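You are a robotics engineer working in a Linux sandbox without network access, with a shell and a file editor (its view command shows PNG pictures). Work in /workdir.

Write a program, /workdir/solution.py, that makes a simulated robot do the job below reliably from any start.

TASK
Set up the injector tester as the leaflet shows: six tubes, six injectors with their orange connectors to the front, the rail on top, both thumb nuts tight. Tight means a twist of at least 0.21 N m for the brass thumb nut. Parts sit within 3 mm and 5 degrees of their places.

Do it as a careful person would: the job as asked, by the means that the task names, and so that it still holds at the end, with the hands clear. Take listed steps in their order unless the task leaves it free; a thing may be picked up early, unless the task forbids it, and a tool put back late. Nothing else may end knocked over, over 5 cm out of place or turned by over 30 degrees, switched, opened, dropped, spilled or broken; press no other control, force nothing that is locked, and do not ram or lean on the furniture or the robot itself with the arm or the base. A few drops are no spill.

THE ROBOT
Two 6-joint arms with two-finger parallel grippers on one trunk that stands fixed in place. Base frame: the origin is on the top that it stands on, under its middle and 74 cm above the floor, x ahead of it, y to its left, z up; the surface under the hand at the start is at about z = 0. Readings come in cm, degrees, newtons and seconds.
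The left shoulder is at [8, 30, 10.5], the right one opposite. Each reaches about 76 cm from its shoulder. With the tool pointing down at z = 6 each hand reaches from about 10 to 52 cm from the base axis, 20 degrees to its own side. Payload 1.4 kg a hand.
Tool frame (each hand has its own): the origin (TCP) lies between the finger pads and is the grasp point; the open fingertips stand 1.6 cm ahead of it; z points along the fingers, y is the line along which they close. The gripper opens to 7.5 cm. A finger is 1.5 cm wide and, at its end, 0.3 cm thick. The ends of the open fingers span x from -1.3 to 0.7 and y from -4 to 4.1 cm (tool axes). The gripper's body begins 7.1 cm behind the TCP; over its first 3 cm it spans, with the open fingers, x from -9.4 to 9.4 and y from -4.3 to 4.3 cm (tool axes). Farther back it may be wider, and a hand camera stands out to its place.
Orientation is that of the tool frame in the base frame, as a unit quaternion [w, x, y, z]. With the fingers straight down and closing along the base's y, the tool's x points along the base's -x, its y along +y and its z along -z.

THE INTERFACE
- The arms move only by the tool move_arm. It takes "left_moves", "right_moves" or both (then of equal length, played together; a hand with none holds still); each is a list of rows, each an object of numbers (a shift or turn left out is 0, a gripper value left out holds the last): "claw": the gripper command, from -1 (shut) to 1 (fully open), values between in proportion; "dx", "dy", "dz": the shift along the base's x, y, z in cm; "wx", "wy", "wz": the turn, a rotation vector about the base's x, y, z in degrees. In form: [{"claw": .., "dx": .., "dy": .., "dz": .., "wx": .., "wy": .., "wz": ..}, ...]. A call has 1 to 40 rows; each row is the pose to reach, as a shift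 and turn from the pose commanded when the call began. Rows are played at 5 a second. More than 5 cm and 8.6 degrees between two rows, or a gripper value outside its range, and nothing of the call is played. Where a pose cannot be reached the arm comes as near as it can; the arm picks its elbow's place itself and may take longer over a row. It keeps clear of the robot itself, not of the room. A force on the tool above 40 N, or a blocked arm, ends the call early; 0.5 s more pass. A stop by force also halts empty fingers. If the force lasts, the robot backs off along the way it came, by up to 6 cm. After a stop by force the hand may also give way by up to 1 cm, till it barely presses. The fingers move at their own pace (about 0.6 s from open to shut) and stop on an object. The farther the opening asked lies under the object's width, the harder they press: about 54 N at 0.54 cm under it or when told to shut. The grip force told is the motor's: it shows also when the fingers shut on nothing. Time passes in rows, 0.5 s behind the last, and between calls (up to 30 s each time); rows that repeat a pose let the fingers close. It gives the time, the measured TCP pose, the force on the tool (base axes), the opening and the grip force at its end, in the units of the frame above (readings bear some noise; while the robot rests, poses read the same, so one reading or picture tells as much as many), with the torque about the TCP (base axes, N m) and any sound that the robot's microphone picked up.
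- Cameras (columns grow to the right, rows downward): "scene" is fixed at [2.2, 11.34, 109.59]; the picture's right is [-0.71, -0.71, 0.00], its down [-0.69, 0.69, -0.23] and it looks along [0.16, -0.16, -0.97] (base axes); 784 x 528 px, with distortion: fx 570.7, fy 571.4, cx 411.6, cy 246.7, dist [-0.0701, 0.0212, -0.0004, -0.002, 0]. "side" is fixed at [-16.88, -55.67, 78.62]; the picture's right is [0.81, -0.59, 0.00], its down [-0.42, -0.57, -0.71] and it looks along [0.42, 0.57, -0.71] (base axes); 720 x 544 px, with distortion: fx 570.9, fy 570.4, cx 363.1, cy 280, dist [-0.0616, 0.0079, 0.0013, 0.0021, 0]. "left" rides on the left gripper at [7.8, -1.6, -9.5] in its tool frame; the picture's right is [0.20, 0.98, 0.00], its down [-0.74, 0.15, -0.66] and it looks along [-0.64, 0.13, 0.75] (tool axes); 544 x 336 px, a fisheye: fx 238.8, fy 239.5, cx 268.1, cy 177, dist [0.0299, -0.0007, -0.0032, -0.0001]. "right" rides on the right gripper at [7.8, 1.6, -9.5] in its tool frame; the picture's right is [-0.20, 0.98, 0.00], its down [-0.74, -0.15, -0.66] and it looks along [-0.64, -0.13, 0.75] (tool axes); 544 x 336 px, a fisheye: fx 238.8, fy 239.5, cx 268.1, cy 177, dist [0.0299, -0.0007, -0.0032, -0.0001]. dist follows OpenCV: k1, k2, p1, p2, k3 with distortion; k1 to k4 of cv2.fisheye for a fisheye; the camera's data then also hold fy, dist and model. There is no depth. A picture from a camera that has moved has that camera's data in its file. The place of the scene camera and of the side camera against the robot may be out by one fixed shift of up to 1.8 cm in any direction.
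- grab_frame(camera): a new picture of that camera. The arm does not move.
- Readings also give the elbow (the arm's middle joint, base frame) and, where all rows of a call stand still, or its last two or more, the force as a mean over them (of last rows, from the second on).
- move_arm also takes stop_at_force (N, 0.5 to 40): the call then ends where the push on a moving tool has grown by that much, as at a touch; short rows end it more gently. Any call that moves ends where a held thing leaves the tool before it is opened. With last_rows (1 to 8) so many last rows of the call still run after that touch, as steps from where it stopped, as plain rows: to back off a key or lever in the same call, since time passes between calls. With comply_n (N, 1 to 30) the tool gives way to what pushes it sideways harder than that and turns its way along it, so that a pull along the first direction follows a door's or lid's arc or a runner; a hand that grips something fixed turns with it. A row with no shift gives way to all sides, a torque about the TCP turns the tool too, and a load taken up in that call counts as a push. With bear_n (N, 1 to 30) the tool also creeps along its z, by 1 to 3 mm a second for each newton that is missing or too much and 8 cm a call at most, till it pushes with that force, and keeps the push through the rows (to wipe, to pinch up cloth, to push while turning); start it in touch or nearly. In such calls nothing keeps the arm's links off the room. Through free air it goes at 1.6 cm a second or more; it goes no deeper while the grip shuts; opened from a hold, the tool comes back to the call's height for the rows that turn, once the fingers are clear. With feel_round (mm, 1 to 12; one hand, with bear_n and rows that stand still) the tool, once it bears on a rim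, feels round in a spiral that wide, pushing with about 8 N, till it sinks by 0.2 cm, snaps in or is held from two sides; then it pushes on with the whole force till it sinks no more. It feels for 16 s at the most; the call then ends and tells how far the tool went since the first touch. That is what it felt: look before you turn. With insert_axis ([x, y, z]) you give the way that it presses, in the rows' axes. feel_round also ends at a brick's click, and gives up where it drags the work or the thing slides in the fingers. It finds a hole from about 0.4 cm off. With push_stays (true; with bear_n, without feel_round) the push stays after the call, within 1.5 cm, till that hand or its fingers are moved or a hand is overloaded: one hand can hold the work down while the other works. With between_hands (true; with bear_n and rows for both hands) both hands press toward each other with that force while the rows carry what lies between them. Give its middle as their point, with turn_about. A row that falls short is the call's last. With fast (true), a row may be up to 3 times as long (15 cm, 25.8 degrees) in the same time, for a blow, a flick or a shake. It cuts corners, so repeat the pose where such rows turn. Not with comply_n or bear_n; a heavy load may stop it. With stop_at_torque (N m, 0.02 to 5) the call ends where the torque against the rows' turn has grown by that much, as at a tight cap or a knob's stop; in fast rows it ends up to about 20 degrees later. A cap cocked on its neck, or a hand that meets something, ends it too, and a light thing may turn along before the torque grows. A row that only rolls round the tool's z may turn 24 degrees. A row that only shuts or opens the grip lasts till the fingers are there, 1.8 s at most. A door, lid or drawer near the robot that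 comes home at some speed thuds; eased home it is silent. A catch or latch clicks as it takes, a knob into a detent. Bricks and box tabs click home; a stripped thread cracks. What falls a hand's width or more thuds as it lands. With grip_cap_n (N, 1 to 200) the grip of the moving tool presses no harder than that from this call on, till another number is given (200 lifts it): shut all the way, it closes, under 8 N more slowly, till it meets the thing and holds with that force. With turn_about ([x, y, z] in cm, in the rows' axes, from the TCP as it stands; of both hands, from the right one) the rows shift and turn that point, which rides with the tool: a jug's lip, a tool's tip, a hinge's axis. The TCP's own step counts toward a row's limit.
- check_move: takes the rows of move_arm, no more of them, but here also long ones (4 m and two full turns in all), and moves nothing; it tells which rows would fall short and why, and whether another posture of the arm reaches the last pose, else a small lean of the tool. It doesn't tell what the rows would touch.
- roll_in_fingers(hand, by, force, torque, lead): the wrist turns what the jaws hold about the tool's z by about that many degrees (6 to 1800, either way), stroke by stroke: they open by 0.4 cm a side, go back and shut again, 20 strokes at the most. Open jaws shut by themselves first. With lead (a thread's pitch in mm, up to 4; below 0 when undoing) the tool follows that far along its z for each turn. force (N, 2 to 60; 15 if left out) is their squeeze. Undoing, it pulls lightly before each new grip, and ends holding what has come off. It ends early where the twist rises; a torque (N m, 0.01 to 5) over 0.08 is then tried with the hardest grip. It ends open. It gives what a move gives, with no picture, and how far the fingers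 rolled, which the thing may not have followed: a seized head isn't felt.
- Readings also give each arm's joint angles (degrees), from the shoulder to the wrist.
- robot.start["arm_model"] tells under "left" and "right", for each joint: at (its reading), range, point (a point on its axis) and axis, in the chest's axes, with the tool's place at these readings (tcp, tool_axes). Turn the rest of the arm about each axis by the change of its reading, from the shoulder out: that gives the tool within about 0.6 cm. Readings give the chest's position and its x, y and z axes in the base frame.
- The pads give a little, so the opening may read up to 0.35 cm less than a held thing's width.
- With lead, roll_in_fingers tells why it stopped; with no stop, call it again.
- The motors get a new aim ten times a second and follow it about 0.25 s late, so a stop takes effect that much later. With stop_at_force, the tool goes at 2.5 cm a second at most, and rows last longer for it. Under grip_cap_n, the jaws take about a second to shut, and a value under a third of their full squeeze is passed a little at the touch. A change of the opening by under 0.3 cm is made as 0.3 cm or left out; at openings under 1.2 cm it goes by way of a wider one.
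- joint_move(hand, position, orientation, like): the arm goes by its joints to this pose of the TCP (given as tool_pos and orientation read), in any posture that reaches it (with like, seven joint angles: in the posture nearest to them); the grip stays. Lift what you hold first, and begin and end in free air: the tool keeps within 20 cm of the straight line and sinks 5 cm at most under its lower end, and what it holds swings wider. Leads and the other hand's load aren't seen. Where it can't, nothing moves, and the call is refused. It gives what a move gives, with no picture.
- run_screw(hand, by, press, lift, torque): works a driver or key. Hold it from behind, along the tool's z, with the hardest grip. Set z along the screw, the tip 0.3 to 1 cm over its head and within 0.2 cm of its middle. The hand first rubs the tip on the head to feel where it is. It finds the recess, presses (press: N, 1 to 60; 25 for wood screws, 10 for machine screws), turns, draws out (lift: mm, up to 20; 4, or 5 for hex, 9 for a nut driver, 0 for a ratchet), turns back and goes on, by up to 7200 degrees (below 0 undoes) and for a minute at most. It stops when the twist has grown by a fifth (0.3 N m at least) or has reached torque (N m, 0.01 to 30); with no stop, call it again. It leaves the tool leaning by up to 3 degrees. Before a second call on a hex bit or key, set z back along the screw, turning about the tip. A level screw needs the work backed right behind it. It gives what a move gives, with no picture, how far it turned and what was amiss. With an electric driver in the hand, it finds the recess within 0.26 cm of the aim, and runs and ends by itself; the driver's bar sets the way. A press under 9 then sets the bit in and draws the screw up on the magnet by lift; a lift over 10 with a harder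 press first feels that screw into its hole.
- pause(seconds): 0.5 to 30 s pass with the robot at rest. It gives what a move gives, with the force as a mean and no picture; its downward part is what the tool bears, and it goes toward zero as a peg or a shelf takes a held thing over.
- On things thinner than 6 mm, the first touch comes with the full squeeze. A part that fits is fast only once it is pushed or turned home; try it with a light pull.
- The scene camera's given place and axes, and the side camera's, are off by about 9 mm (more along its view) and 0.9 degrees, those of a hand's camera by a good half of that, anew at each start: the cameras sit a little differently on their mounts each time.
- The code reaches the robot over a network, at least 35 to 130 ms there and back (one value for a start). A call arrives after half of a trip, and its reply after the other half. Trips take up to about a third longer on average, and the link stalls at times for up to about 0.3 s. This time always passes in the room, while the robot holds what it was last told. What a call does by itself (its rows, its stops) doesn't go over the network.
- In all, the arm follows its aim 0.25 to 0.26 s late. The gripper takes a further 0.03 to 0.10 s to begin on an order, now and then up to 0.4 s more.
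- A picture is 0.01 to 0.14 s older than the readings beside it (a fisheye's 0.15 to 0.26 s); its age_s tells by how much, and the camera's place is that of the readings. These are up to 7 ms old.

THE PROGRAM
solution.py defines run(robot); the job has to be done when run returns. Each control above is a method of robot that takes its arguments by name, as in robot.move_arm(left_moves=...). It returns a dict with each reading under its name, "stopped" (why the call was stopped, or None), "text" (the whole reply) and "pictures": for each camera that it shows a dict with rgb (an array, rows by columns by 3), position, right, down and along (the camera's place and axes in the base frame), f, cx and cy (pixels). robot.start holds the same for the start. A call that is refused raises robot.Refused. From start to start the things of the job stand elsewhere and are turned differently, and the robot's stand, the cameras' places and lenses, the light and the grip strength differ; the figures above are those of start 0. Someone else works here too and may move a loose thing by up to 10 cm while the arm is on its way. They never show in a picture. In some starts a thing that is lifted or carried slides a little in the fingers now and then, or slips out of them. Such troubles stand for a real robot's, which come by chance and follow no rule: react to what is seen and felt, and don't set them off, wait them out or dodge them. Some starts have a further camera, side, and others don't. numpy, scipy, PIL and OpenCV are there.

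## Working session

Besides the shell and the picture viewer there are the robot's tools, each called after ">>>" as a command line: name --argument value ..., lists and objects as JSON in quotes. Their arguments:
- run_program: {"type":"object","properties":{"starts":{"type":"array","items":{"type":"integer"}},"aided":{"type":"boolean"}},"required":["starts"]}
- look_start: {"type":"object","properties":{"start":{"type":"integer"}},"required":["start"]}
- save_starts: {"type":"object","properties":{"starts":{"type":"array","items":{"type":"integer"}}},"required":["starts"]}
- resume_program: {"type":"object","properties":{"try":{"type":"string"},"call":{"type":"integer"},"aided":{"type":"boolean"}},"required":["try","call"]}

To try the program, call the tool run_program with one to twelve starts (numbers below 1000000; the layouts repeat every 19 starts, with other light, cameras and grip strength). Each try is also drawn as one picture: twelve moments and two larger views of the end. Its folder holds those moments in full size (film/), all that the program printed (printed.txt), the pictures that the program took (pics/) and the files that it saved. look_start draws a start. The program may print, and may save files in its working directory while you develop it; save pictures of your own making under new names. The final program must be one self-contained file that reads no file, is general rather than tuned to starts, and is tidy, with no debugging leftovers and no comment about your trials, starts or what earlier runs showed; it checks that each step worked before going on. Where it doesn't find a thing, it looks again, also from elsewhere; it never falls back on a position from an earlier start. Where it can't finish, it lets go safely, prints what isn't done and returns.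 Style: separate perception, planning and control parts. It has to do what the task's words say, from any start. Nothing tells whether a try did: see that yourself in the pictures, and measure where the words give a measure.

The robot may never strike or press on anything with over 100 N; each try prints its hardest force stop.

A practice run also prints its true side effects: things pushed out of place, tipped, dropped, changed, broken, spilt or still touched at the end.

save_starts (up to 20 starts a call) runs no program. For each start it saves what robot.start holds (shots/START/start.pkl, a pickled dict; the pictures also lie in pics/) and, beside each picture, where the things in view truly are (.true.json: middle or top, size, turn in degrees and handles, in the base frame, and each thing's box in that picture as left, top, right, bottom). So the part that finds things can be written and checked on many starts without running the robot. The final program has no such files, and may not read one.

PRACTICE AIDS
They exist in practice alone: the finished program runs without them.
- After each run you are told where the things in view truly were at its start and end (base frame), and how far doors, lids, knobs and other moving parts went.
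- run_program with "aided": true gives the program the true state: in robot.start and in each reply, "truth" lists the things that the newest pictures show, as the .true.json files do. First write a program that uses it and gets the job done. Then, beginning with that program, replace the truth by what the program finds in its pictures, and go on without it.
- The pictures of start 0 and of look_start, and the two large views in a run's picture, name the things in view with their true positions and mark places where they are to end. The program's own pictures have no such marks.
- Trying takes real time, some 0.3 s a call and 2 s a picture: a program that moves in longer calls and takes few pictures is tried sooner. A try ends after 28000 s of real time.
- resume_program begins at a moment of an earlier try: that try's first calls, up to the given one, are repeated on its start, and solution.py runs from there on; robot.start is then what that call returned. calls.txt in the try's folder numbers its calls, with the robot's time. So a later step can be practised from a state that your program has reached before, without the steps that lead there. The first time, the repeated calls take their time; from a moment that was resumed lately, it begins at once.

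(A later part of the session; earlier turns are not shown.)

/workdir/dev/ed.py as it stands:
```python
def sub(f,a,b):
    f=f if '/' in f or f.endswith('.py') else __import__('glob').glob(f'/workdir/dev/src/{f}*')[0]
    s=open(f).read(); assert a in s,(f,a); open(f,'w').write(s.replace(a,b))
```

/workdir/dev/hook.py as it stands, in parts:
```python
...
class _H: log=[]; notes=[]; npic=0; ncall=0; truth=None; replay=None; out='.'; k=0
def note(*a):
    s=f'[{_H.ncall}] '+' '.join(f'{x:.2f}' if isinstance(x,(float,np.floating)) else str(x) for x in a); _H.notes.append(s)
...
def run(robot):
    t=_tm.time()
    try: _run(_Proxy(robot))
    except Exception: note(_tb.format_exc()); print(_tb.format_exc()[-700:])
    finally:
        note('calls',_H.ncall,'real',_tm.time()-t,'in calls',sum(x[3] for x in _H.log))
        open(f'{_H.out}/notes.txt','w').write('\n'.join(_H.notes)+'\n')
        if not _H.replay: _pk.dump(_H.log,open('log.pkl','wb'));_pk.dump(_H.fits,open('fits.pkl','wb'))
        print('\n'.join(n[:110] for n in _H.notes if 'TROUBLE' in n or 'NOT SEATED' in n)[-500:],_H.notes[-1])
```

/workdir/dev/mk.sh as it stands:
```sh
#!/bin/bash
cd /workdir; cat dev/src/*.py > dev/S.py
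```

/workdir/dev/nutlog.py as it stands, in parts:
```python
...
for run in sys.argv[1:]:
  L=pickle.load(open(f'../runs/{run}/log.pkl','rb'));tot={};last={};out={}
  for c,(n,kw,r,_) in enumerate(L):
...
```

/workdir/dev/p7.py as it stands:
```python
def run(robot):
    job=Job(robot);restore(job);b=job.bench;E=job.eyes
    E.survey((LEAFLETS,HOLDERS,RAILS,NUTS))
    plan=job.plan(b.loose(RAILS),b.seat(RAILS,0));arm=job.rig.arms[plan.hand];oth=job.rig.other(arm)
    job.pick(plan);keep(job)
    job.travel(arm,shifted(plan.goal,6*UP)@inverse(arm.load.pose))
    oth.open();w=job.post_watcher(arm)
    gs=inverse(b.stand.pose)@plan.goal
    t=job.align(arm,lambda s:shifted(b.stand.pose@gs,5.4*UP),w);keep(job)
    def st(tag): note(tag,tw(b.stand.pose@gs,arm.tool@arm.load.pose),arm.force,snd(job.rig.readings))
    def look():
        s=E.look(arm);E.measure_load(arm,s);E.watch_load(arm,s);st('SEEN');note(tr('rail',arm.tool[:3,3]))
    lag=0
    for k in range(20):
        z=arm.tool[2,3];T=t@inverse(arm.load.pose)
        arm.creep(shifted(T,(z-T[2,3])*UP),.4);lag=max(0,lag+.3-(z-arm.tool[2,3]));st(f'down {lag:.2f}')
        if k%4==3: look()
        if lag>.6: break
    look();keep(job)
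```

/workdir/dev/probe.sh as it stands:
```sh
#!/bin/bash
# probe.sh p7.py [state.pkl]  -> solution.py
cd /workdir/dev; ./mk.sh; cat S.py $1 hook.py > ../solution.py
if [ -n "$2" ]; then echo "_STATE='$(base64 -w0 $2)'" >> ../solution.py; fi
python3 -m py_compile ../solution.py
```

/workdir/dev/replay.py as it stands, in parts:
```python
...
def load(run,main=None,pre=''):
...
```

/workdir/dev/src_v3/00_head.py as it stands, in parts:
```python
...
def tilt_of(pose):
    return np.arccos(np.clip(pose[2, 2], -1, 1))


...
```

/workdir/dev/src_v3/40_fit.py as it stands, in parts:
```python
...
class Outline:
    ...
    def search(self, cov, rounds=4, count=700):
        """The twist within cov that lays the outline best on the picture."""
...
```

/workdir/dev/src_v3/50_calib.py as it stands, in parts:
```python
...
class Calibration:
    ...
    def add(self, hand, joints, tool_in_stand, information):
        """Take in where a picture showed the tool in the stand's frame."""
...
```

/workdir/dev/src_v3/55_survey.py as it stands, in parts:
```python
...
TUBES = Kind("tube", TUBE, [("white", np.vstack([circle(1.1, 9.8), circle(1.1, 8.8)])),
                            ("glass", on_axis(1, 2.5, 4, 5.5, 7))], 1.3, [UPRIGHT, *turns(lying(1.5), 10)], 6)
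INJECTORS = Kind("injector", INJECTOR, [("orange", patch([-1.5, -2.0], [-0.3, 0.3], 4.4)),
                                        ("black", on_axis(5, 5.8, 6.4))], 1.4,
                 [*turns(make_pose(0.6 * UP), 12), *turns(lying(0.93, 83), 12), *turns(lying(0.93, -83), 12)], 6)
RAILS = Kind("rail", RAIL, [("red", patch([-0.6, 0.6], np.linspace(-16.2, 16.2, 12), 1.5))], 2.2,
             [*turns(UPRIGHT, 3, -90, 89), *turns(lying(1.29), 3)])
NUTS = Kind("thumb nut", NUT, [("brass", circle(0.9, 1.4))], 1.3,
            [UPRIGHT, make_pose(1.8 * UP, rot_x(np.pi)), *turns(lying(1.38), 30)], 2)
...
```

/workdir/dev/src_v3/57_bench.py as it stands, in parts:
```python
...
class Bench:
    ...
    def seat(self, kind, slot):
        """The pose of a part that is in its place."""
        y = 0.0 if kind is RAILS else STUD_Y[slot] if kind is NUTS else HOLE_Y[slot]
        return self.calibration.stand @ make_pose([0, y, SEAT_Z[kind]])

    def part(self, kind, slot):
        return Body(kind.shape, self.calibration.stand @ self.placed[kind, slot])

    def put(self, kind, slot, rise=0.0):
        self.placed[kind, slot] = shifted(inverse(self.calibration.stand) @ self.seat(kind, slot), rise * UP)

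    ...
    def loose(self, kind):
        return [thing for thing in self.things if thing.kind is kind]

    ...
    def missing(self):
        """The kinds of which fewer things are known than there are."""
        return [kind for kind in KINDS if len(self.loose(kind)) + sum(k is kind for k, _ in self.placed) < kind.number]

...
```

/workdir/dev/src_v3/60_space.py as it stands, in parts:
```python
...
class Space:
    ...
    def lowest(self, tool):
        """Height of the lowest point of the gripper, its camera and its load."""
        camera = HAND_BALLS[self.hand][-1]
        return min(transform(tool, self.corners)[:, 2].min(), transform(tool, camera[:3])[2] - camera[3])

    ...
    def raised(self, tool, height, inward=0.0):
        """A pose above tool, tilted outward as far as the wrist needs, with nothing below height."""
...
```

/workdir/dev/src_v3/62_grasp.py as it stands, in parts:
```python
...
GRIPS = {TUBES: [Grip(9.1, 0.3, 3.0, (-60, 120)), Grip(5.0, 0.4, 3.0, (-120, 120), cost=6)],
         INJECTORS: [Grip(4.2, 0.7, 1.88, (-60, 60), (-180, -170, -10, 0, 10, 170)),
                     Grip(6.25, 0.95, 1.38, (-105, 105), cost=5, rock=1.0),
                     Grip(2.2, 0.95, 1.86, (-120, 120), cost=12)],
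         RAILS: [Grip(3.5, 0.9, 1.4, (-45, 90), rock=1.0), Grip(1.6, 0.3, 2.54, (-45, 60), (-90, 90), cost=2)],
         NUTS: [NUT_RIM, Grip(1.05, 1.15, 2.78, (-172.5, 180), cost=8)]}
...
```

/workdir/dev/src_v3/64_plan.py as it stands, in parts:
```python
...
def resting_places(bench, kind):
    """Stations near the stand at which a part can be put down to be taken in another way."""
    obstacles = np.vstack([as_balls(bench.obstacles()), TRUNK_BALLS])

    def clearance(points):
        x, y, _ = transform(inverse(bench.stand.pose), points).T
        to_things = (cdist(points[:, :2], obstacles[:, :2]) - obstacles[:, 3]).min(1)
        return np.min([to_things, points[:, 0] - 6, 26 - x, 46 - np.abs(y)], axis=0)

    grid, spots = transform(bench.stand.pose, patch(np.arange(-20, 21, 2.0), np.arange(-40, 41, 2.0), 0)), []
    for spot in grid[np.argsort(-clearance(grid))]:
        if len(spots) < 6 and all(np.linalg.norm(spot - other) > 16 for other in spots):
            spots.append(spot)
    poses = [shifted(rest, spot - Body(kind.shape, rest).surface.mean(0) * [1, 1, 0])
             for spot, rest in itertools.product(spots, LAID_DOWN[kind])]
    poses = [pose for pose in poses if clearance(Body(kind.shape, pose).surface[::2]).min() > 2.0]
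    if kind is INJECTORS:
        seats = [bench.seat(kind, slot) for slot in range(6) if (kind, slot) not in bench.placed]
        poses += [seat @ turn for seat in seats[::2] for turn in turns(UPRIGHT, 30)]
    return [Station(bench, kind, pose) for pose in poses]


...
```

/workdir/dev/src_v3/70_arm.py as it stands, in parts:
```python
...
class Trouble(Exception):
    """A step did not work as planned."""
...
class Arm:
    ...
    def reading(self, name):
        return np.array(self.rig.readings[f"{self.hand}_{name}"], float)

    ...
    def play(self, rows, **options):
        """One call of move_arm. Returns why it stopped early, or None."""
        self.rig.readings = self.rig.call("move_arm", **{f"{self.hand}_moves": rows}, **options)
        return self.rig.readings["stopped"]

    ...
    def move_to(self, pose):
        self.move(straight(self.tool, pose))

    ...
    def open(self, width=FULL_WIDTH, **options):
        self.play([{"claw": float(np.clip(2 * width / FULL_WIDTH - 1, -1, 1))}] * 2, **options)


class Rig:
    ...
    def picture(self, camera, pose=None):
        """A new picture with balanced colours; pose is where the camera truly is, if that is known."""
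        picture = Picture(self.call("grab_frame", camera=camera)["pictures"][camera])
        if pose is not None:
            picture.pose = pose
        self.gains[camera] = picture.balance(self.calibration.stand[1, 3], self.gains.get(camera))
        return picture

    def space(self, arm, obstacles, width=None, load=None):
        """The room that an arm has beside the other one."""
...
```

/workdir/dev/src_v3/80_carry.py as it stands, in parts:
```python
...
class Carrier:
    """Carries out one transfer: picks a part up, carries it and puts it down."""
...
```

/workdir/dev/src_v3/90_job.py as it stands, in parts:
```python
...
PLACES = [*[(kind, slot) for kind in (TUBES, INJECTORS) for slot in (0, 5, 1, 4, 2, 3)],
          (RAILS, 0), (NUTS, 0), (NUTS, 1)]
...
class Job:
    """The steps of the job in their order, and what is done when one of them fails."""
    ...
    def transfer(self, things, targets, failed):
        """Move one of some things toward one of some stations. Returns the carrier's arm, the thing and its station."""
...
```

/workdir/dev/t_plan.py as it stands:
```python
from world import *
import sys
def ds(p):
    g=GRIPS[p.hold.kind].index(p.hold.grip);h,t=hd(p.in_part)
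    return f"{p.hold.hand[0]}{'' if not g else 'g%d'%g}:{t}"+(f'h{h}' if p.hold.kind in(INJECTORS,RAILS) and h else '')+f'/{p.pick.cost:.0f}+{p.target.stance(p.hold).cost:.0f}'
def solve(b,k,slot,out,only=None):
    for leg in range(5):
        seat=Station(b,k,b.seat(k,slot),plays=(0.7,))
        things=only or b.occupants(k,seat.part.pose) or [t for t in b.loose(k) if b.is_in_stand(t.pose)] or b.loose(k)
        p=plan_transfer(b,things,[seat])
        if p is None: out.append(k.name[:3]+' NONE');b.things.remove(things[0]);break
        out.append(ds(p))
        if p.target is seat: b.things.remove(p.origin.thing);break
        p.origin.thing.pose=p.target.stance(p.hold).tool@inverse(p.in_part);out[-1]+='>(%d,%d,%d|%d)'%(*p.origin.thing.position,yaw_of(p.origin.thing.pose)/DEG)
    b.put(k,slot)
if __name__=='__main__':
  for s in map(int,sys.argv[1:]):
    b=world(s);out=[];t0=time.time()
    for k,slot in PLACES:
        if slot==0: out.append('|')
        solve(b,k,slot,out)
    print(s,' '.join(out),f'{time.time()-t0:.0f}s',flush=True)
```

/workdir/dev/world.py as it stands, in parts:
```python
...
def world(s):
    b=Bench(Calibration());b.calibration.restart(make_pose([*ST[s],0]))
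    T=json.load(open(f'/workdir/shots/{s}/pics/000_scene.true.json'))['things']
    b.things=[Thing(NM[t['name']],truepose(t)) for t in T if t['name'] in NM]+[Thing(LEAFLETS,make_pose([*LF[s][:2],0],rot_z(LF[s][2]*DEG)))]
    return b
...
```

View /workdir/runs/018_start3/film.png

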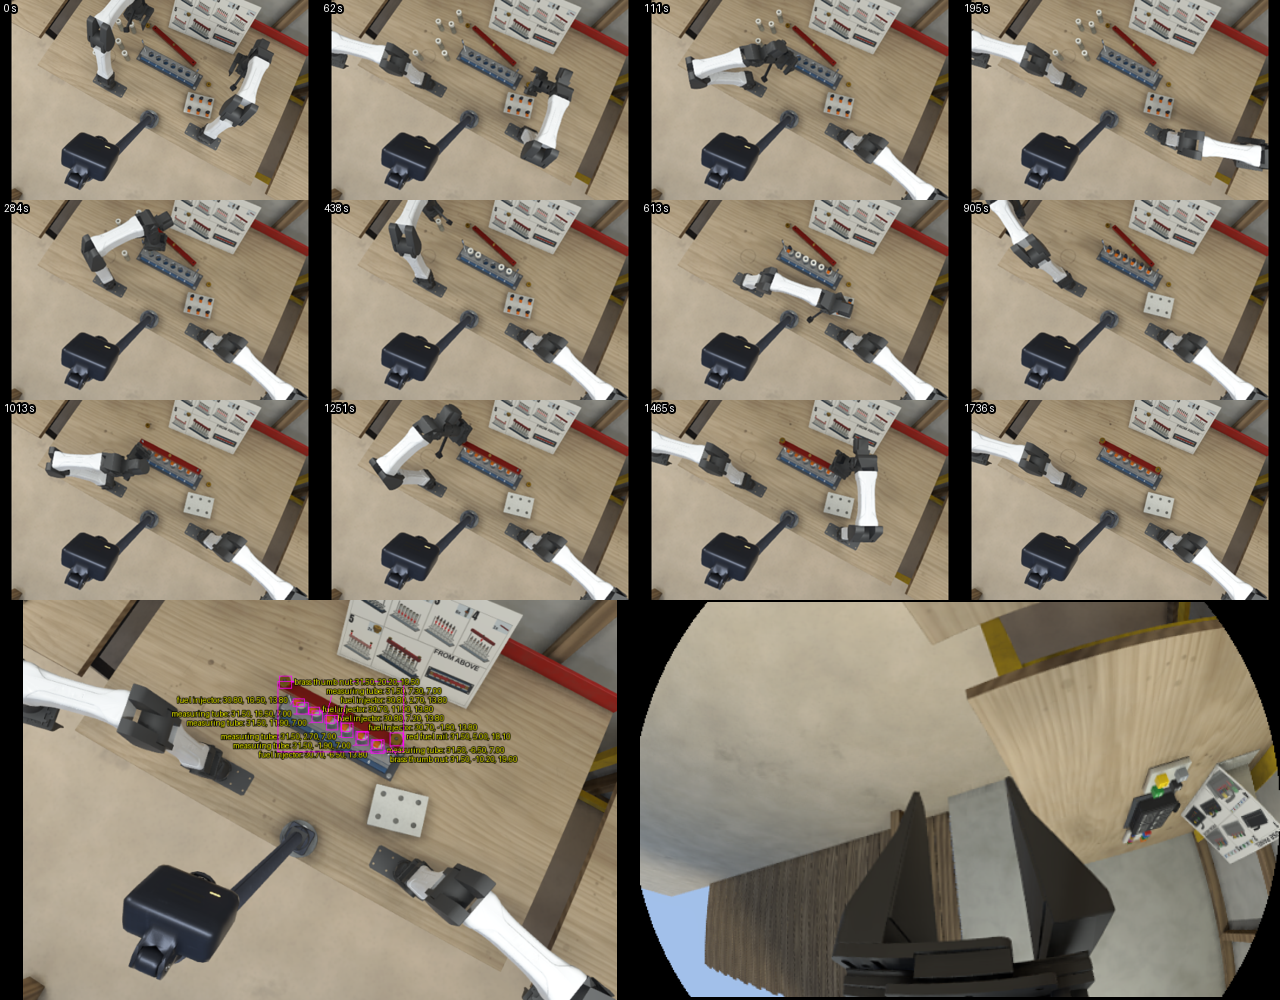

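```bash
cd /workdir/dev; python3 - <<'E'
from util import *
L=pickle.load(open('../runs/018_start3/log.pkl','rb'))
for i in list(range(442,447))+list(range(459,500)):
    n,kw,r,dt=L[i]
    if n=='move_arm' and 'left_moves' in kw: print(i,len(kw['left_moves']),r['time_s'],r['left_tool_pos'],r['left_gripper_width'],r['left_wrist_force'])
E
python3 - <<'E'
import glob,re,numpy as np
for f in sorted(glob.glob('/workdir/runs/018*/notes.txt')):
    prev=None
    for l in open(f):
        if 'PLAN' in l: pl=l[:45]
        m=re.match(r'\[(\d+)\]   load ([\d.]+) ([\d.]+) \d+ \[(.*)\]',l)
        if m:
            if m[2]=='0.08': q0=float(m[3])
            elif float(m[3])>q0+0.04: print(f[14:26],pl,q0,l.strip());q0=float(m[3])
E
cat > t_rail.py <<'E'
from t_plan import *
GRIPS[RAILS][1].cost=-20
for s in range(19):
    b=world(s);out=[]
    for k,slot in PLACES[:12]: b.things.remove(b.loose(k)[0]);b.put(k,slot)
    solve(b,RAILS,0,out);print(s,*out,end=' | ')
E
python3 t_rail.py
```

```text
442 2 894.0 [44.12, 9.37, 4.17] 1.32 [1.9, -0.4, 4.6]
443 3 895.2 [43.81, 9.66, 6.04] 1.32 [-0.6, 0.0, -6.3]
445 26 897.5 [44.18, 9.42, 11.75] 0.0 [-0.8, -0.4, -1.7]
446 36 905.3 [22.85, 60.73, 21.29] 0.0 [0.9, 0.1, -1.3]
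459 2 943.6 [43.71, 9.89, 4.2] 1.32 [-0.5, -1.1, 1.9]
460 3 944.7 [43.35, 10.1, 6.14] 1.32 [0.9, 1.3, -5.9]
462 26 951.3 [31.51, 5.54, 26.0] 1.32 [2.8, -1.9, -0.2]
467 2 967.4 [31.6, 5.5, 25.96] 1.32 [1.4, -0.5, -2.3]
468 2 968.3 [31.65, 5.47, 26.13] 1.32 [2.3, -1.9, -0.7]
469 2 969.2 [31.63, 5.46, 26.05] 1.32 [3.1, -2.5, 0.0]
472 2 971.9 [31.5, 5.46, 26.06] 1.32 [3.3, -2.3, -0.5]
473 2 972.8 [31.5, 5.46, 26.06] 1.32 [2.4, -2.7, -0.7]
474 2 973.8 [31.53, 5.38, 26.08] 1.32 [1.0, -1.4, -3.0]
477 2 976.3 [31.61, 5.36, 25.78] 1.32 [1.7, -2.1, -0.2]
478 2 977.3 [31.58, 5.4, 25.42] 1.32 [3.1, -2.4, -1.6]
479 2 978.2 [31.52, 5.49, 25.09] 1.32 [3.0, -2.6, 0.3]
480 2 979.2 [31.55, 5.5, 24.71] 1.32 [1.4, -2.2, -1.5]
481 4 980.6 [31.55, 5.42, 23.72] 1.32 [2.5, -2.7, -1.5]
482 4 982.0 [31.61, 5.4, 22.9] 1.32 [2.7, -3.4, -1.2]
483 4 983.3 [31.62, 5.47, 21.97] 1.32 [2.2, -3.0, -2.0]
484 2 984.3 [31.58, 5.4, 21.83] 1.32 [0.1, 0.8, -2.5]
485 2 985.2 [31.65, 5.44, 21.36] 1.32 [1.0, -0.3, -2.0]
486 2 986.2 [31.64, 5.44, 21.03] 1.32 [1.6, -2.5, -0.4]
487 2 987.1 [31.63, 5.44, 20.95] 1.32 [0.6, -0.7, 4.8]
488 2 988.1 [31.58, 5.42, 20.88] 1.32 [-1.8, 1.4, 7.0]
489 2 989.1 [31.56, 5.37, 20.79] 1.32 [-3.3, 4.7, 10.8]
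492 2 992.9 [31.5, 5.38, 20.91] 2.12 [-1.6, -0.2, 0.3]
493 4 994.2 [32.19, 4.85, 23.53] 2.12 [-2.7, 2.0, -2.9]
497 19 1012.7 [26.0, 16.66, 21.78] 2.12 [-0.4, -2.1, 2.2]
498 2 1014.0 [26.04, 16.58, 21.8] 7.5 [-0.5, -0.5, 2.8]
018_start14/ [407] == PLAN rail right grip 0 15.25 [ 43.15 0.81 [432]   load 0.35 0.93 71 [-0.22  0.01 -0.06 -0.05  0.6   0.13]
018_start14/ [486] == PLAN thumb nut right grip 0 4.48 [51 0.93 [507]   load 0.35 0.98 53 [-0.    0.01  0.03 -0.02 -1.1   0.  ]
018_start18/ [309] == PLAN injector left grip 0 8.04 [ 24. 0.74 [321]   load 0.35 0.80 161 [ 0.1  -0.   -0.1   0.37  1.58  0.32]
018_start18/ [480] == PLAN rail left grip 0 6.48 [39.74 28 0.7 [497]   load 0.70 0.75 100 [-0.12  0.    0.07  3.37  4.49  3.28]
018_start18/ [480] == PLAN rail left grip 0 6.48 [39.74 28 0.66 [502]   load 0.35 0.74 123 [ 0.05  0.   -0.21  1.06  1.38  0.83]
0 lg1:30h-90/2+3 | 1 lg1:30h-90/1+3 | 2 rg1:30h90/1+4 | 3 lg1:30h-90/1+3 | 4 rg1:30h-90/1+4 | 5 lg1:30h-90/1+4 | 6 lg1:30h-90/1+3 | 7 lg1:30h-90/1+3 | 8 lg1:30h90/1+3 | 9 l:30h-40/1+2 | 10 rg1:30h90/1+4 | 11 rg1:30h-90/1+4 | 12 lg1:30h-90/1+3 | 13 rg1:23h-90/1+3 | 14 rg1:7h90/1+1>(35,-61,0|-90) r:30h20/1+2 | 15 lg1:30h90/1+3 | 16 rg1:30h90/1+4 | 17 lg1:30h-90/2+4 | 18 l:37h30/3+3 | 
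```

```bash
cd /workdir/dev; python3 - <<'E'
from util import *
for run,c,h in (('016_start5',114,'left'),('016_start10',476,'left')):
    L=pickle.load(open(f'../runs/{run}/log.pkl','rb'))
    for i in range(c-3,c+1):
        n,kw,r,dt=L[i]
        if n=='move_arm': print(run,i,r['time_s'],r[h+'_tool_pos'],r[h+'_gripper_width'],r['stopped'])
from ed import sub
sub('64','''        seats = [bench.seat(kind, slot) for slot in range(6) if (kind, slot) not in bench.placed]
''','''        seats = [bench.seat(kind, slot) for slot in range(6)
                 if (TUBES, slot) in bench.placed and (kind, slot) not in bench.placed]
''')
E
cat > p11.py <<'E'
def setup(job):
    rng=np.random.default_rng(int(abs(job.rig.arms['left'].reading('tool_pos').sum())*1000)); job.drop=0
    def step(kind,slot,n):
        if (kind,slot) not in step.seen: step.seen.add((kind,slot)); job.drop=n
    step.seen=set()
    inst=Job.install
    def install(self,kind,slot):
        step(kind,slot,1); inst(self,kind,slot)
    Job.install=install
    def nut(k):
        step(NUTS,k,1)
        if NUTS in job.bench.missing(): job.scout.search(job.last_seen)
        things=job.bench.loose(NUTS); t=min(things,key=lambda t:np.linalg.norm(t.position-job.last_seen))
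        rests=[r for r in resting_places(job.bench,NUTS) if tilt_of(r.part.pose)<.1]
        if job.transfer([t],rests,[])[2] not in rests: raise Trouble('next leg')
    job.steps=[(job.prepare,),(job.install,TUBES,1),(job.install,TUBES,4),(job.install,INJECTORS,1),(job.install,INJECTORS,4),(nut,0)]
    ap=Carrier.approach
    def approach(self,stations):
        if job.drop:
            job.drop-=1; a=self.arm; h=rng.uniform(1,4)
            way=job.rig.space(a,[],load=a.load).raised(a.tool,job.rig.space(a,[],load=a.load).lowest(a.tool)+h)
            a.move_to(way); a.play([{'dz':1.0,'dx':rng.normal()*.3,'dy':rng.normal()*.3,'claw':2*(a.width+.7)/7.5-1}]*3); a.play([{'dz':1.5}]); a.open(0)
            job.rig.picture('scene'); note('DROPPED',self.kind.name,h,[(t['centre'],t['yaw'],t['tilt'],t['foot_top_z']) for t in _H.truth if t['tilt']>3 and 'leaf' not in t['name']])
            raise Trouble('injected drop')
        return ap(self,stations)
    Carrier.approach=approach
E
python3 - <<'E'
from ed import sub
sub('hook.py',"print('\\n'.join(n[:110] for n in _H.notes if 'TROUBLE' in n or 'NOT SEATED' in n)[-500:],_H.notes[-1])","print('\\n'.join(n[:80] for n in _H.notes if ('] TROUBLE' in n or 'NOT SEATED' in n) and 'injected' not in n)[-330:],_H.notes[-1])")
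E
./probe.sh p11.py
```

```text
016_start5 111 292.4 [23.07, 13.33, 9.6] 2.87 None
016_start5 112 293.7 [23.14, 13.31, 11.53] 2.87 None
016_start5 114 295.7 [23.16, 13.37, 16.9] 0.0 stopped in row 4 (left hand): the held thing left the tool; the commanded pose is now the measured one
016_start10 473 918.3 [56.95, 19.89, 1.58] 2.75 None
016_start10 474 919.5 [56.87, 19.97, 4.14] 2.75 None
016_start10 476 922.7 [57.12, 19.94, 15.42] 0.0 stopped in row 8 (left hand): the held thing left the tool; the commanded pose is now the measured one
```

```bash
cd /workdir/dev; sed -i 's/h=rng.uniform(1,4)/h=rng.uniform(1,6.5)/' p11.py; ./probe.sh p11.py
```

```text
(no output)
```

>>> run_program --starts '[0,1,2,4,6,8,9,11,15,17]' --aided true

```text
start 0: the program ran to its end; ended at 628 s after 306 calls; force stops 0; side effects: none; picture: runs/019_start0/film.png
truly, at the start (base frame, cm): measuring tube middle [25.7, 26.5, 5.0], turned 5.0 degrees; fuel injector middle [19.3, -30.2, 4.0], turned -70.0 degrees; measuring tube middle [18.5, 27.0, 5.0], turned -117.0 degrees; fuel injector middle [21.0, -34.9, 4.0], turned -70.0 degrees; measuring tube middle [22.3, 40.7, 5.0], turned -124.0 degrees; fuel injector middle [22.7, -39.6, 4.0], turned -70.0 degrees; measuring tube middle [32.1, 26.5, 5.0], turned -86.0 degrees; fuel injector middle [25.5, -28.0, 4.0], turned -70.0 degrees; measuring tube middle [33.2, 33.7, 5.0], turned 93.0 degrees; fuel injector middle [27.1, -32.7, 4.0], turned -70.0 degrees; measuring tube middle [40.5, 34.3, 5.0], turned -102.0 degrees; fuel injector middle [28.8, -37.4, 4.0], turned -70.0 degrees; red fuel rail middle [46.9, 0.4, 2.1], turned -108.0 degrees; brass thumb nut middle [46.9, 28.0, 1.0], turned 69.0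 degrees; brass thumb nut middle [49.8, -22.9, 1.0], turned -113.0 degrees; injector holder middle [24.6, -33.7, 1.1], turned -70.0 degrees
truly, at the end (base frame, cm): measuring tube middle [31.3, 24.3, 1.5], turned -111.0 degrees; fuel injector middle [19.3, -30.2, 4.0], turned -70.0 degrees; measuring tube middle [18.5, 27.0, 5.0], turned -117.0 degrees; fuel injector middle [21.1, -35.1, 4.0], turned -59.0 degrees; measuring tube middle [22.3, 40.7, 5.0], turned -124.0 degrees; fuel injector middle [30.8, 6.9, 13.8], turned -90.0 degrees; measuring tube middle [31.5, -6.9, 7.0], turned -175.0 degrees; fuel injector middle [25.5, -28.0, 4.0], turned -70.0 degrees; measuring tube middle [31.5, 6.9, 7.0], turned 73.0 degrees; fuel injector middle [30.8, -6.9, 13.8], turned -90.0 degrees; measuring tube middle [47.8, 32.1, 1.5], turned -107.0 degrees; fuel injector middle [28.8, -37.4, 4.0], turned -70.0 degrees; red fuel rail middle [46.9, 0.4, 2.1], turned -108.0 degrees; brass thumb nut middle [46.9, 28.0, 1.0], turned 69.0 degrees; brass thumb nut middle [43.5, -33.9, 1.0], turned 36.0 degrees; injector holder middle [24.6, -33.6, 1.1], turned -70.0 degrees
The tester is set up.
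 [306] calls 306 real 548.96 in calls 410.86

start 1: the program ran to its end; ended at 722 s after 329 calls; force stops 0; side effects: none; picture: runs/019_start1/film.png
truly, at the start (base frame, cm): measuring tube middle [20.3, 22.6, 5.0], turned -126.0 degrees; fuel injector middle [26.6, -25.2, 4.0], turned -83.0 degrees; measuring tube middle [27.7, 33.5, 5.0], turned -116.0 degrees; fuel injector middle [27.2, -30.2, 4.0], turned -83.0 degrees; measuring tube middle [15.8, 34.4, 5.0], turned 81.0 degrees; fuel injector middle [27.9, -35.2, 4.0], turned -83.0 degrees; measuring tube middle [40.2, 27.4, 5.0], turned 157.0 degrees; fuel injector middle [33.1, -24.4, 4.0], turned -83.0 degrees; measuring tube middle [46.0, 34.2, 5.0], turned -76.0 degrees; fuel injector middle [33.7, -29.4, 4.0], turned -83.0 degrees; measuring tube middle [34.4, 47.6, 5.0], turned -75.0 degrees; fuel injector middle [34.3, -34.3, 4.0], turned -83.0 degrees; red fuel rail middle [45.9, 5.5, 2.1], turned -85.0 degrees; brass thumb nut middle [48.0, 25.8, 1.0], turned -120.0 degrees; brass thumb nut middle [40.9, -21.4, 1.0], turned -86.0 degrees; injector holder middle [31.0, -29.7, 1.1], turned -83.0 degrees
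truly, at the end (base frame, cm): measuring tube middle [20.3, 22.6, 5.0], turned -126.0 degrees; fuel injector middle [26.6, -25.2, 4.0], turned -83.0 degrees; measuring tube middle [22.0, 38.3, 1.5], turned -129.0 degrees; fuel injector middle [30.8, -1.9, 13.8], turned -90.0 degrees; measuring tube middle [15.8, 34.4, 5.0], turned 81.0 degrees; fuel injector middle [30.8, -31.3, 3.1], turned 115.0 degrees; measuring tube middle [33.6, 30.8, 1.5], turned -119.0 degrees; fuel injector middle [33.1, -24.4, 4.0], turned -83.0 degrees; measuring tube middle [31.6, -1.9, 7.0], turned -76.0 degrees; fuel injector middle [33.7, -29.4, 4.0], turned -83.0 degrees; measuring tube middle [31.6, 11.9, 7.0], turned -124.0 degrees; fuel injector middle [30.8, 11.9, 13.8], turned -90.0 degrees; red fuel rail middle [45.9, 5.5, 2.1], turned -85.0 degrees; brass thumb nut middle [48.0, 25.8, 1.0], turned -120.0 degrees; brass thumb nut middle [15.5, -9.0, 1.0], turned -78.0 degrees
The tester is set up.
 [329] calls 329 real 633.82 in calls 479.83

start 2: the program ran to its end; ended at 688 s after 325 calls; force stops 0; side effects: none; picture: runs/019_start2/film.png
truly, at the start (base frame, cm): measuring tube middle [17.1, 20.0, 5.0], turned -70.0 degrees; fuel injector middle [29.1, -30.9, 4.0], turned -102.0 degrees; measuring tube middle [27.0, 24.4, 5.0], turned 79.0 degrees; fuel injector middle [28.1, -35.8, 4.0], turned -102.0 degrees; measuring tube middle [25.7, 34.5, 5.0], turned -88.0 degrees; fuel injector middle [27.1, -40.7, 4.0], turned -102.0 degrees; measuring tube middle [33.5, 19.8, 5.0], turned -32.0 degrees; fuel injector middle [35.5, -32.2, 4.0], turned -102.0 degrees; measuring tube middle [46.3, 20.5, 5.0], turned -66.0 degrees; fuel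 injector middle [34.5, -37.1, 4.0], turned -102.0 degrees; measuring tube middle [42.5, 31.3, 5.0], turned -120.0 degrees; fuel injector middle [33.5, -42.0, 4.0], turned -102.0 degrees; red fuel rail middle [46.8, -6.1, 2.1], turned -104.0 degrees; brass thumb nut middle [45.2, 14.5, 1.0], turned -102.0 degrees; brass thumb nut middle [46.0, -28.0, 1.0], turned -112.0 degrees; injector holder middle [31.8, -36.6, 1.1], turned -102.0 degrees
truly, at the end (base frame, cm): measuring tube middle [17.1, 20.0, 5.0], turned -70.0 degrees; fuel injector middle [29.1, -30.9, 4.0], turned -102.0 degrees; measuring tube middle [33.8, 23.6, 1.5], turned 84.0 degrees; fuel injector middle [30.7, -11.9, 13.8], turned -90.0 degrees; measuring tube middle [25.7, 34.5, 5.0], turned -88.0 degrees; fuel injector middle [30.7, 1.9, 13.8], turned -94.0 degrees; measuring tube middle [31.5, -11.9, 7.0], turned -132.0 degrees; fuel injector middle [35.5, -32.2, 4.0], turned -102.0 degrees; measuring tube middle [49.0, 29.3, 1.5], turned -21.0 degrees; fuel injector middle [34.5, -37.1, 4.0], turned -102.0 degrees; measuring tube middle [31.5, 1.9, 7.0], turned -151.0 degrees; fuel injector middle [33.5, -42.0, 4.0], turned -101.0 degrees; red fuel rail middle [46.8, -6.1, 2.1], turned -104.0 degrees; brass thumb nut middle [45.2, 14.5, 1.0], turned -102.0 degrees; brass thumb nut middle [47.3, -41.0, 1.0], turned -133.0 degrees
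The tester is set up.
 [325] calls 325 real 584.58 in calls 444.16

start 4: the program ran to its end; ended at 1456 s after 435 calls; force stops 0; side effects: none; picture: runs/019_start4/film.png
truly, at the start (base frame, cm): measuring tube middle [17.6, 17.1, 5.0], turned 145.0 degrees; fuel injector middle [23.6, -30.3, 4.0], turned -82.0 degrees; measuring tube middle [20.0, 27.1, 5.0], turned -125.0 degrees; fuel injector middle [24.3, -35.2, 4.0], turned -82.0 degrees; measuring tube middle [27.5, 26.3, 5.0], turned -106.0 degrees; fuel injector middle [25.0, -40.2, 4.0], turned -82.0 degrees; measuring tube middle [43.6, 20.2, 5.0], turned -104.0 degrees; fuel injector middle [30.0, -29.4, 4.0], turned -82.0 degrees; measuring tube middle [34.4, 28.3, 5.0], turned -94.0 degrees; fuel injector middle [30.7, -34.3, 4.0], turned -82.0 degrees; measuring tube middle [25.5, 20.6, 5.0], turned -93.0 degrees; fuel injector middle [31.4, -39.3, 4.0], turned -82.0 degrees; red fuel rail middle [47.0, -3.7, 2.1], turned 105.0 degrees; brass thumb nut middle [50.2, 18.8, 1.0], turned 39.0 degrees; brass thumb nut middle [46.9, -24.7, 1.0], turned -88.0 degrees; injector holder middle [28.0, -34.7, 1.1], turned -82.0 degrees
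truly, at the end (base frame, cm): measuring tube middle [12.2, 23.9, 1.5], turned 15.0 degrees; fuel injector middle [23.6, -30.3, 4.0], turned -82.0 degrees; measuring tube middle [12.5, 36.2, 1.5], turned 160.0 degrees; fuel injector middle [24.3, -35.2, 4.0], turned -82.0 degrees; measuring tube middle [31.5, -11.9, 7.0], turned -107.0 degrees; fuel injector middle [30.8, 1.9, 13.8], turned -90.0 degrees; measuring tube middle [31.5, 1.9, 7.0], turned -164.0 degrees; fuel injector middle [30.0, -29.4, 4.0], turned -82.0 degrees; measuring tube middle [22.9, 30.4, 1.5], turned -104.0 degrees; fuel injector middle [30.7, -34.3, 4.0], turned -82.0 degrees; measuring tube middle [25.5, 20.6, 5.0], turned -93.0 degrees; fuel injector middle [30.8, -11.9, 13.8], turned -90.0 degrees; red fuel rail middle [47.0, -3.7, 2.1], turned 105.0 degrees; brass thumb nut middle [50.2, 18.8, 1.0], turned 39.0 degrees; brass thumb nut middle [49.4, -28.0, 1.0], turned 170.0 degrees
Not done: the thumb nuts are not both proved tight (no hand can take a thumb nut as it lies).
LE no hand can take a thumb nut as it lies []
[390] TROUBLE no hand can take a thumb nut as it lies []
[403] TROUBLE no hand can take a thumb nut as it lies []
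[412] TROUBLE no hand can take a thumb nut as it lies []
[422] TROUBLE no hand can take a thumb nut as it lies []
[432] TROUBLE no hand can take a thumb nut as it lies [] [435] calls 435 real 1316.49 in calls 809.07

start 6: the program ran to its end; ended at 1106 s after 367 calls; force stops 0; side effects: none; picture: runs/019_start6/film.png
truly, at the start (base frame, cm): measuring tube middle [24.1, 28.8, 5.0], turned -90.0 degrees; fuel injector middle [24.2, -22.0, 4.0], turned -88.0 degrees; measuring tube middle [21.6, 34.0, 5.0], turned -72.0 degrees; fuel injector middle [24.3, -27.0, 4.0], turned -88.0 degrees; measuring tube middle [28.9, 46.6, 5.0], turned -107.0 degrees; fuel injector middle [24.5, -32.0, 4.0], turned -88.0 degrees; measuring tube middle [40.0, 30.4, 5.0], turned -121.0 degrees; fuel injector middle [30.7, -21.8, 4.0], turned -88.0 degrees; measuring tube middle [47.5, 38.3, 5.0], turned -171.0 degrees; fuel injector middle [30.8, -26.8, 4.0], turned -88.0 degrees; measuring tube middle [34.1, 36.6, 5.0], turned -79.0 degrees; fuel injector middle [31.0, -31.8, 4.0], turned -88.0 degrees; red fuel rail middle [44.7, 9.0, 2.1], turned -98.0 degrees; brass thumb nut middle [47.2, 29.9, 1.0], turned 85.0 degrees; brass thumb nut middle [40.5, -20.9, 1.0], turned -77.0 degrees; injector holder middle [28.1, -26.9, 1.1], turned -88.0 degrees
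truly, at the end (base frame, cm): measuring tube middle [24.1, 28.8, 5.0], turned -90.0 degrees; fuel injector middle [30.8, -1.9, 13.8], turned -90.0 degrees; measuring tube middle [21.6, 34.0, 5.0], turned -72.0 degrees; fuel injector middle [24.3, -27.0, 4.0], turned -88.0 degrees; measuring tube middle [35.7, 48.8, 1.5], turned -73.0 degrees; fuel injector middle [24.5, -32.0, 4.0], turned -88.0 degrees; measuring tube middle [31.5, 11.9, 7.0], turned -91.0 degrees; fuel injector middle [30.6, -21.8, 4.0], turned -87.0 degrees; measuring tube middle [59.3, 37.8, 1.5], turned -94.0 degrees; fuel injector middle [30.8, -26.7, 4.0], turned -88.0 degrees; measuring tube middle [31.5, -1.9, 7.0], turned -78.0 degrees; fuel injector middle [30.8, 12.0, 13.8], turned -90.0 degrees; red fuel rail middle [44.7, 9.0, 2.1], turned -98.0 degrees; brass thumb nut middle [47.2, 29.9, 1.0], turned 85.0 degrees; brass thumb nut middle [39.7, -25.3, 1.0], turned 55.0 degrees
Not done: the thumb nuts are not both proved tight (no hand can take a thumb nut as it lies).
LE no hand can take a thumb nut as it lies []
[342] TROUBLE no hand can take a thumb nut as it lies []
[349] TROUBLE no hand can take a thumb nut as it lies []
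[353] TROUBLE no hand can take a thumb nut as it lies []
[359] TROUBLE no hand can take a thumb nut as it lies []
[365] TROUBLE no hand can take a thumb nut as it lies [] [367] calls 367 real 1129.95 in calls 630.43

start 8: the program ran to its end; ended at 1088 s after 355 calls; force stops 1, the hardest at 44 N; side effects: none; picture: runs/019_start8/film.png
truly, at the start (base frame, cm): measuring tube middle [19.8, 17.1, 5.0], turned -62.0 degrees; fuel injector middle [22.0, -30.0, 4.0], turned -99.0 degrees; measuring tube middle [26.1, 22.0, 5.0], turned -141.0 degrees; fuel injector middle [21.2, -34.9, 4.0], turned -99.0 degrees; measuring tube middle [24.3, 30.7, 5.0], turned -103.0 degrees; fuel injector middle [20.5, -39.9, 4.0], turned -99.0 degrees; measuring tube middle [33.0, 19.7, 5.0], turned -91.0 degrees; fuel injector middle [28.4, -31.0, 4.0], turned -99.0 degrees; measuring tube middle [32.6, 26.2, 5.0], turned -110.0 degrees; fuel injector middle [27.7, -35.9, 4.0], turned -99.0 degrees; measuring tube middle [46.3, 34.1, 5.0], turned -86.0 degrees; fuel injector middle [26.9, -40.8, 4.0], turned -99.0 degrees; red fuel rail middle [43.9, -3.6, 2.1], turned 99.0 degrees; brass thumb nut middle [42.1, 23.2, 1.0], turned -53.0 degrees; brass thumb nut middle [46.3, -28.2, 1.0], turned -179.0 degrees; injector holder middle [25.0, -35.5, 1.1], turned -99.0 degrees
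truly, at the end (base frame, cm): measuring tube middle [17.4, 27.8, 1.5], turned -178.0 degrees; fuel injector middle [22.0, -30.0, 4.0], turned -99.0 degrees; measuring tube middle [31.5, -11.9, 7.0], turned 139.0 degrees; fuel injector middle [21.2, -34.9, 4.0], turned -99.0 degrees; measuring tube middle [24.4, 30.7, 5.0], turned -104.0 degrees; fuel injector middle [20.5, -40.1, 4.0], turned -87.0 degrees; measuring tube middle [33.0, 19.7, 5.0], turned -91.0 degrees; fuel injector middle [28.5, -31.2, 4.0], turned -87.0 degrees; measuring tube middle [31.5, 1.9, 7.0], turned -89.0 degrees; fuel injector middle [30.7, 1.9, 13.8], turned -90.0 degrees; measuring tube middle [54.2, 32.2, 1.5], turned -104.0 degrees; fuel injector middle [30.7, -11.9, 13.8], turned -90.0 degrees; red fuel rail middle [43.9, -3.6, 2.1], turned 99.0 degrees; brass thumb nut middle [42.1, 23.2, 1.0], turned -53.0 degrees; brass thumb nut middle [47.4, -23.8, 1.0], turned 151.0 degrees; injector holder middle [25.0, -35.5, 1.1], turned -99.0 degrees
Not done: the thumb nuts are not both proved tight (no hand can take a thumb nut as it lies).
he har
[335] TROUBLE no hand can take a thumb nut as it lies ['stops so far: 1, the har
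[341] TROUBLE no hand can take a thumb nut as it lies ['stops so far: 1, the har
[347] TROUBLE no hand can take a thumb nut as it lies ['stops so far: 1, the har
[353] TROUBLE no hand can take a thumb nut as it lies ['stops so far: 1, the har [355] calls 355 real 1087.03 in calls 622.81

start 9: the program ran to its end; ended at 1614 s after 495 calls; force stops 2, the hardest at 42 N; side effects: none; picture: runs/019_start9/film.png
truly, at the start (base frame, cm): measuring tube middle [23.6, 47.7, 5.0], turned 67.0 degrees; fuel injector middle [19.7, -4.9, 4.0], turned -93.0 degrees; measuring tube middle [17.3, 57.4, 5.0], turned -103.0 degrees; fuel injector middle [19.4, -9.9, 4.0], turned -93.0 degrees; measuring tube middle [25.4, 57.7, 5.0], turned -148.0 degrees; fuel injector middle [19.1, -14.9, 4.0], turned -93.0 degrees; measuring tube middle [33.1, 49.9, 5.0], turned -101.0 degrees; fuel injector middle [26.2, -5.3, 4.0], turned -93.0 degrees; measuring tube middle [42.9, 56.5, 5.0], turned -1.0 degrees; fuel injector middle [25.9, -10.3, 4.0], turned -93.0 degrees; measuring tube middle [37.1, 65.2, 5.0], turned -85.0 degrees; fuel injector middle [25.6, -15.2, 4.0], turned -93.0 degrees; red fuel rail middle [46.8, 20.9, 2.1], turned -108.0 degrees; brass thumb nut middle [42.2, 51.4, 1.0], turned -125.0 degrees; brass thumb nut middle [40.2, -2.5, 1.0], turned -78.0 degrees; injector holder middle [23.2, -10.1, 1.1], turned -93.0 degrees
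truly, at the end (base frame, cm): measuring tube middle [31.5, 18.1, 7.0], turned 16.0 degrees; fuel injector middle [30.7, 31.9, 13.8], turned -90.0 degrees; measuring tube middle [17.3, 57.4, 5.0], turned -103.0 degrees; fuel injector middle [19.5, -9.9, 4.0], turned -93.0 degrees; measuring tube middle [31.5, 31.9, 7.0], turned 162.0 degrees; fuel injector middle [19.1, -14.9, 4.0], turned -93.0 degrees; measuring tube middle [33.5, 45.2, 4.8], turned -128.0 degrees; fuel injector middle [26.2, -5.3, 4.0], turned -93.0 degrees; measuring tube middle [49.5, 59.0, 1.5], turned -68.0 degrees; fuel injector middle [30.7, 18.2, 13.8], turned -90.0 degrees; measuring tube middle [37.1, 65.2, 5.0], turned -85.0 degrees; fuel injector middle [25.6, -15.2, 4.0], turned -93.0 degrees; red fuel rail middle [46.8, 20.9, 2.1], turned -108.0 degrees; brass thumb nut middle [42.2, 51.4, 1.0], turned -125.0 degrees; brass thumb nut middle [39.5, -4.4, 1.4], turned 113.0 degrees
Not done: the thumb nuts are not both proved tight (the fingers missed the thumb nut).
m was 
[424] TROUBLE there is no room to take the thumb nut as planned ['stops so far: 
[452] TROUBLE the thumb nut is not in the fingers as it should be ['stops so far
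[469] TROUBLE there is no room to take the thumb nut as planned ['stops so far: 
[493] TROUBLE the fingers missed the thumb nut ['stops so far: 3, the hardest at [495] calls 495 real 1426.27 in calls 890.95

start 11: the program ran to its end; ended at 1032 s after 408 calls; force stops 0; side effects: none; picture: runs/019_start11/film.png
truly, at the start (base frame, cm): measuring tube middle [39.6, 15.1, 5.0], turned -69.0 degrees; fuel injector middle [17.7, -33.8, 4.0], turned -86.0 degrees; measuring tube middle [21.0, 15.6, 5.0], turned -14.0 degrees; fuel injector middle [18.0, -38.8, 4.0], turned -86.0 degrees; measuring tube middle [26.9, 26.8, 5.0], turned -65.0 degrees; fuel injector middle [18.4, -43.8, 4.0], turned -86.0 degrees; measuring tube middle [45.2, 15.2, 5.0], turned -73.0 degrees; fuel injector middle [24.2, -33.3, 4.0], turned -86.0 degrees; measuring tube middle [37.0, 22.0, 5.0], turned -53.0 degrees; fuel injector middle [24.5, -38.3, 4.0], turned -86.0 degrees; measuring tube middle [25.7, 38.1, 5.0], turned -122.0 degrees; fuel injector middle [24.8, -43.3, 4.0], turned -86.0 degrees; red fuel rail middle [46.4, -8.0, 2.1], turned 71.0 degrees; brass thumb nut middle [47.1, 21.8, 1.0], turned 68.0 degrees; brass thumb nut middle [33.3, -30.4, 1.0], turned -67.0 degrees; injector holder middle [21.8, -38.5, 1.1], turned -86.0 degrees
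truly, at the end (base frame, cm): measuring tube middle [31.5, -11.9, 7.0], turned -69.0 degrees; fuel injector middle [17.9, -34.0, 4.0], turned -83.0 degrees; measuring tube middle [31.5, 1.9, 7.0], turned -3.0 degrees; fuel injector middle [18.2, -38.9, 4.0], turned -86.0 degrees; measuring tube middle [33.7, 30.4, 1.5], turned -64.0 degrees; fuel injector middle [30.8, 1.9, 13.8], turned -90.0 degrees; measuring tube middle [55.0, 28.5, 1.5], turned -100.0 degrees; fuel injector middle [24.3, -33.5, 4.0], turned -86.0 degrees; measuring tube middle [40.6, 18.8, 1.5], turned -135.0 degrees; fuel injector middle [30.7, -11.9, 13.8], turned -90.0 degrees; measuring tube middle [25.7, 38.1, 5.0], turned -122.0 degrees; fuel injector middle [25.5, -44.0, 4.0], turned -30.0 degrees; red fuel rail middle [46.4, -8.0, 2.1], turned 71.0 degrees; brass thumb nut middle [47.1, 21.8, 1.0], turned 68.0 degrees; brass thumb nut middle [15.6, -9.0, 1.0], turned 1.0 degrees; injector holder middle [22.0, -38.7, 1.1], turned -86.0 degrees
The tester is set up.
[110] TROUBLE the tube is not in the fingers as it should be [] [408] calls 408 real 859.65 in calls 636.51

start 15: the program ran to its end; ended at 638 s after 311 calls; force stops 0; side effects: none; picture: runs/019_start15/film.png
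truly, at the start (base frame, cm): measuring tube middle [42.3, 30.4, 5.0], turned -84.0 degrees; fuel injector middle [28.3, -22.6, 4.0], turned -95.0 degrees; measuring tube middle [21.5, 25.3, 5.0], turned -71.0 degrees; fuel injector middle [27.8, -27.6, 4.0], turned -95.0 degrees; measuring tube middle [24.6, 45.9, 5.0], turned -120.0 degrees; fuel injector middle [27.4, -32.6, 4.0], turned -95.0 degrees; measuring tube middle [28.1, 31.2, 5.0], turned 111.0 degrees; fuel injector middle [34.8, -23.2, 4.0], turned -95.0 degrees; measuring tube middle [37.6, 37.6, 5.0], turned -58.0 degrees; fuel injector middle [34.3, -28.2, 4.0], turned -95.0 degrees; measuring tube middle [38.7, 47.5, 5.0], turned -62.0 degrees; fuel injector middle [33.8, -33.2, 4.0], turned -95.0 degrees; red fuel rail middle [46.9, 7.0, 2.1], turned 97.0 degrees; brass thumb nut middle [44.5, 35.5, 1.0], turned 80.0 degrees; brass thumb nut middle [48.3, -19.4, 1.0], turned -108.0 degrees; injector holder middle [31.6, -28.0, 1.1], turned -95.0 degrees
truly, at the end (base frame, cm): measuring tube middle [31.5, 11.9, 7.0], turned -95.0 degrees; fuel injector middle [23.8, -17.4, 0.9], turned 140.0 degrees; measuring tube middle [21.5, 25.3, 5.0], turned -71.0 degrees; fuel injector middle [30.8, -1.9, 13.8], turned -89.0 degrees; measuring tube middle [25.1, 38.7, 1.5], turned -174.0 degrees; fuel injector middle [27.4, -32.7, 4.0], turned -88.0 degrees; measuring tube middle [31.5, -1.9, 7.0], turned 122.0 degrees; fuel injector middle [30.7, 11.9, 13.8], turned -89.0 degrees; measuring tube middle [33.7, 44.1, 1.5], turned -164.0 degrees; fuel injector middle [34.3, -28.2, 4.0], turned -96.0 degrees; measuring tube middle [40.2, 53.2, 1.5], turned -17.0 degrees; fuel injector middle [33.8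, -33.2, 4.0], turned -96.0 degrees; red fuel rail middle [46.9, 7.0, 2.1], turned 97.0 degrees; brass thumb nut middle [44.5, 35.5, 1.0], turned 80.0 degrees; brass thumb nut middle [45.5, -31.0, 1.0], turned 32.0 degrees
The tester is set up.
 [311] calls 311 real 578.26 in calls 429.20

start 17: the program ran to its end; ended at 1263 s after 483 calls; force stops 0; side effects: none; picture: runs/019_start17/film.png
truly, at the start (base frame, cm): measuring tube middle [22.0, 10.4, 5.0], turned -104.0 degrees; fuel injector middle [28.6, -36.6, 4.0], turned -75.0 degrees; measuring tube middle [22.9, 25.8, 5.0], turned -124.0 degrees; fuel injector middle [29.8, -41.4, 4.0], turned -75.0 degrees; measuring tube middle [16.4, 31.0, 5.0], turned -115.0 degrees; fuel injector middle [31.1, -46.2, 4.0], turned -75.0 degrees; measuring tube middle [28.3, 18.5, 5.0], turned -72.0 degrees; fuel injector middle [34.8, -34.9, 4.0], turned -75.0 degrees; measuring tube middle [33.2, 26.8, 5.0], turned -72.0 degrees; fuel injector middle [36.1, -39.7, 4.0], turned -75.0 degrees; measuring tube middle [49.6, 33.6, 5.0], turned -4.0 degrees; fuel injector middle [37.4, -44.6, 4.0], turned -75.0 degrees; red fuel rail middle [40.3, -4.7, 2.1], turned -93.0 degrees; brass thumb nut middle [47.2, 6.4, 1.0], turned -84.0 degrees; brass thumb nut middle [47.3, -29.3, 1.0], turned -109.0 degrees; injector holder middle [33.5, -40.4, 1.1], turned -75.0 degrees
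truly, at the end (base frame, cm): measuring tube middle [23.2, 2.0, 1.5], turned -171.0 degrees; fuel injector middle [30.7, -11.9, 13.8], turned -90.0 degrees; measuring tube middle [31.3, 27.4, 1.5], turned -79.0 degrees; fuel injector middle [29.8, -41.3, 4.0], turned -83.0 degrees; measuring tube middle [16.4, 31.0, 5.0], turned -115.0 degrees; fuel injector middle [30.8, 1.9, 13.8], turned -90.0 degrees; measuring tube middle [28.3, 18.5, 5.0], turned -72.0 degrees; fuel injector middle [34.8, -34.9, 4.0], turned -75.0 degrees; measuring tube middle [31.5, 1.9, 7.0], turned -54.0 degrees; fuel injector middle [36.1, -39.7, 4.0], turned -75.0 degrees; measuring tube middle [31.5, -11.9, 7.0], turned -133.0 degrees; fuel injector middle [37.4, -44.6, 4.0], turned -75.0 degrees; red fuel rail middle [40.3, -4.7, 2.1], turned -93.0 degrees; brass thumb nut middle [47.2, 6.4, 1.0], turned -84.0 degrees; brass thumb nut middle [19.9, -41.3, 1.4], turned 150.0 degrees
Not done: the thumb nuts are not both proved tight (the right arm stopped: stopped in row 2 (right hand): the arm was blocked (hand on something outside); the commanded pose is now the measured one).
no room to take the thumb nut as planned []
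[369] TROUBLE next leg []
[381] TROUBLE something is not where it was []
[418] TROUBLE next leg []
[456] TROUBLE next leg []
[468] TROUBLE the right arm stopped: stopped in row 2 (right hand): the arm was 
[482] TROUBLE the right arm stopped: stopped in row 2 (right hand): the arm was  [483] calls 483 real 1217.24 in calls 770.75
```

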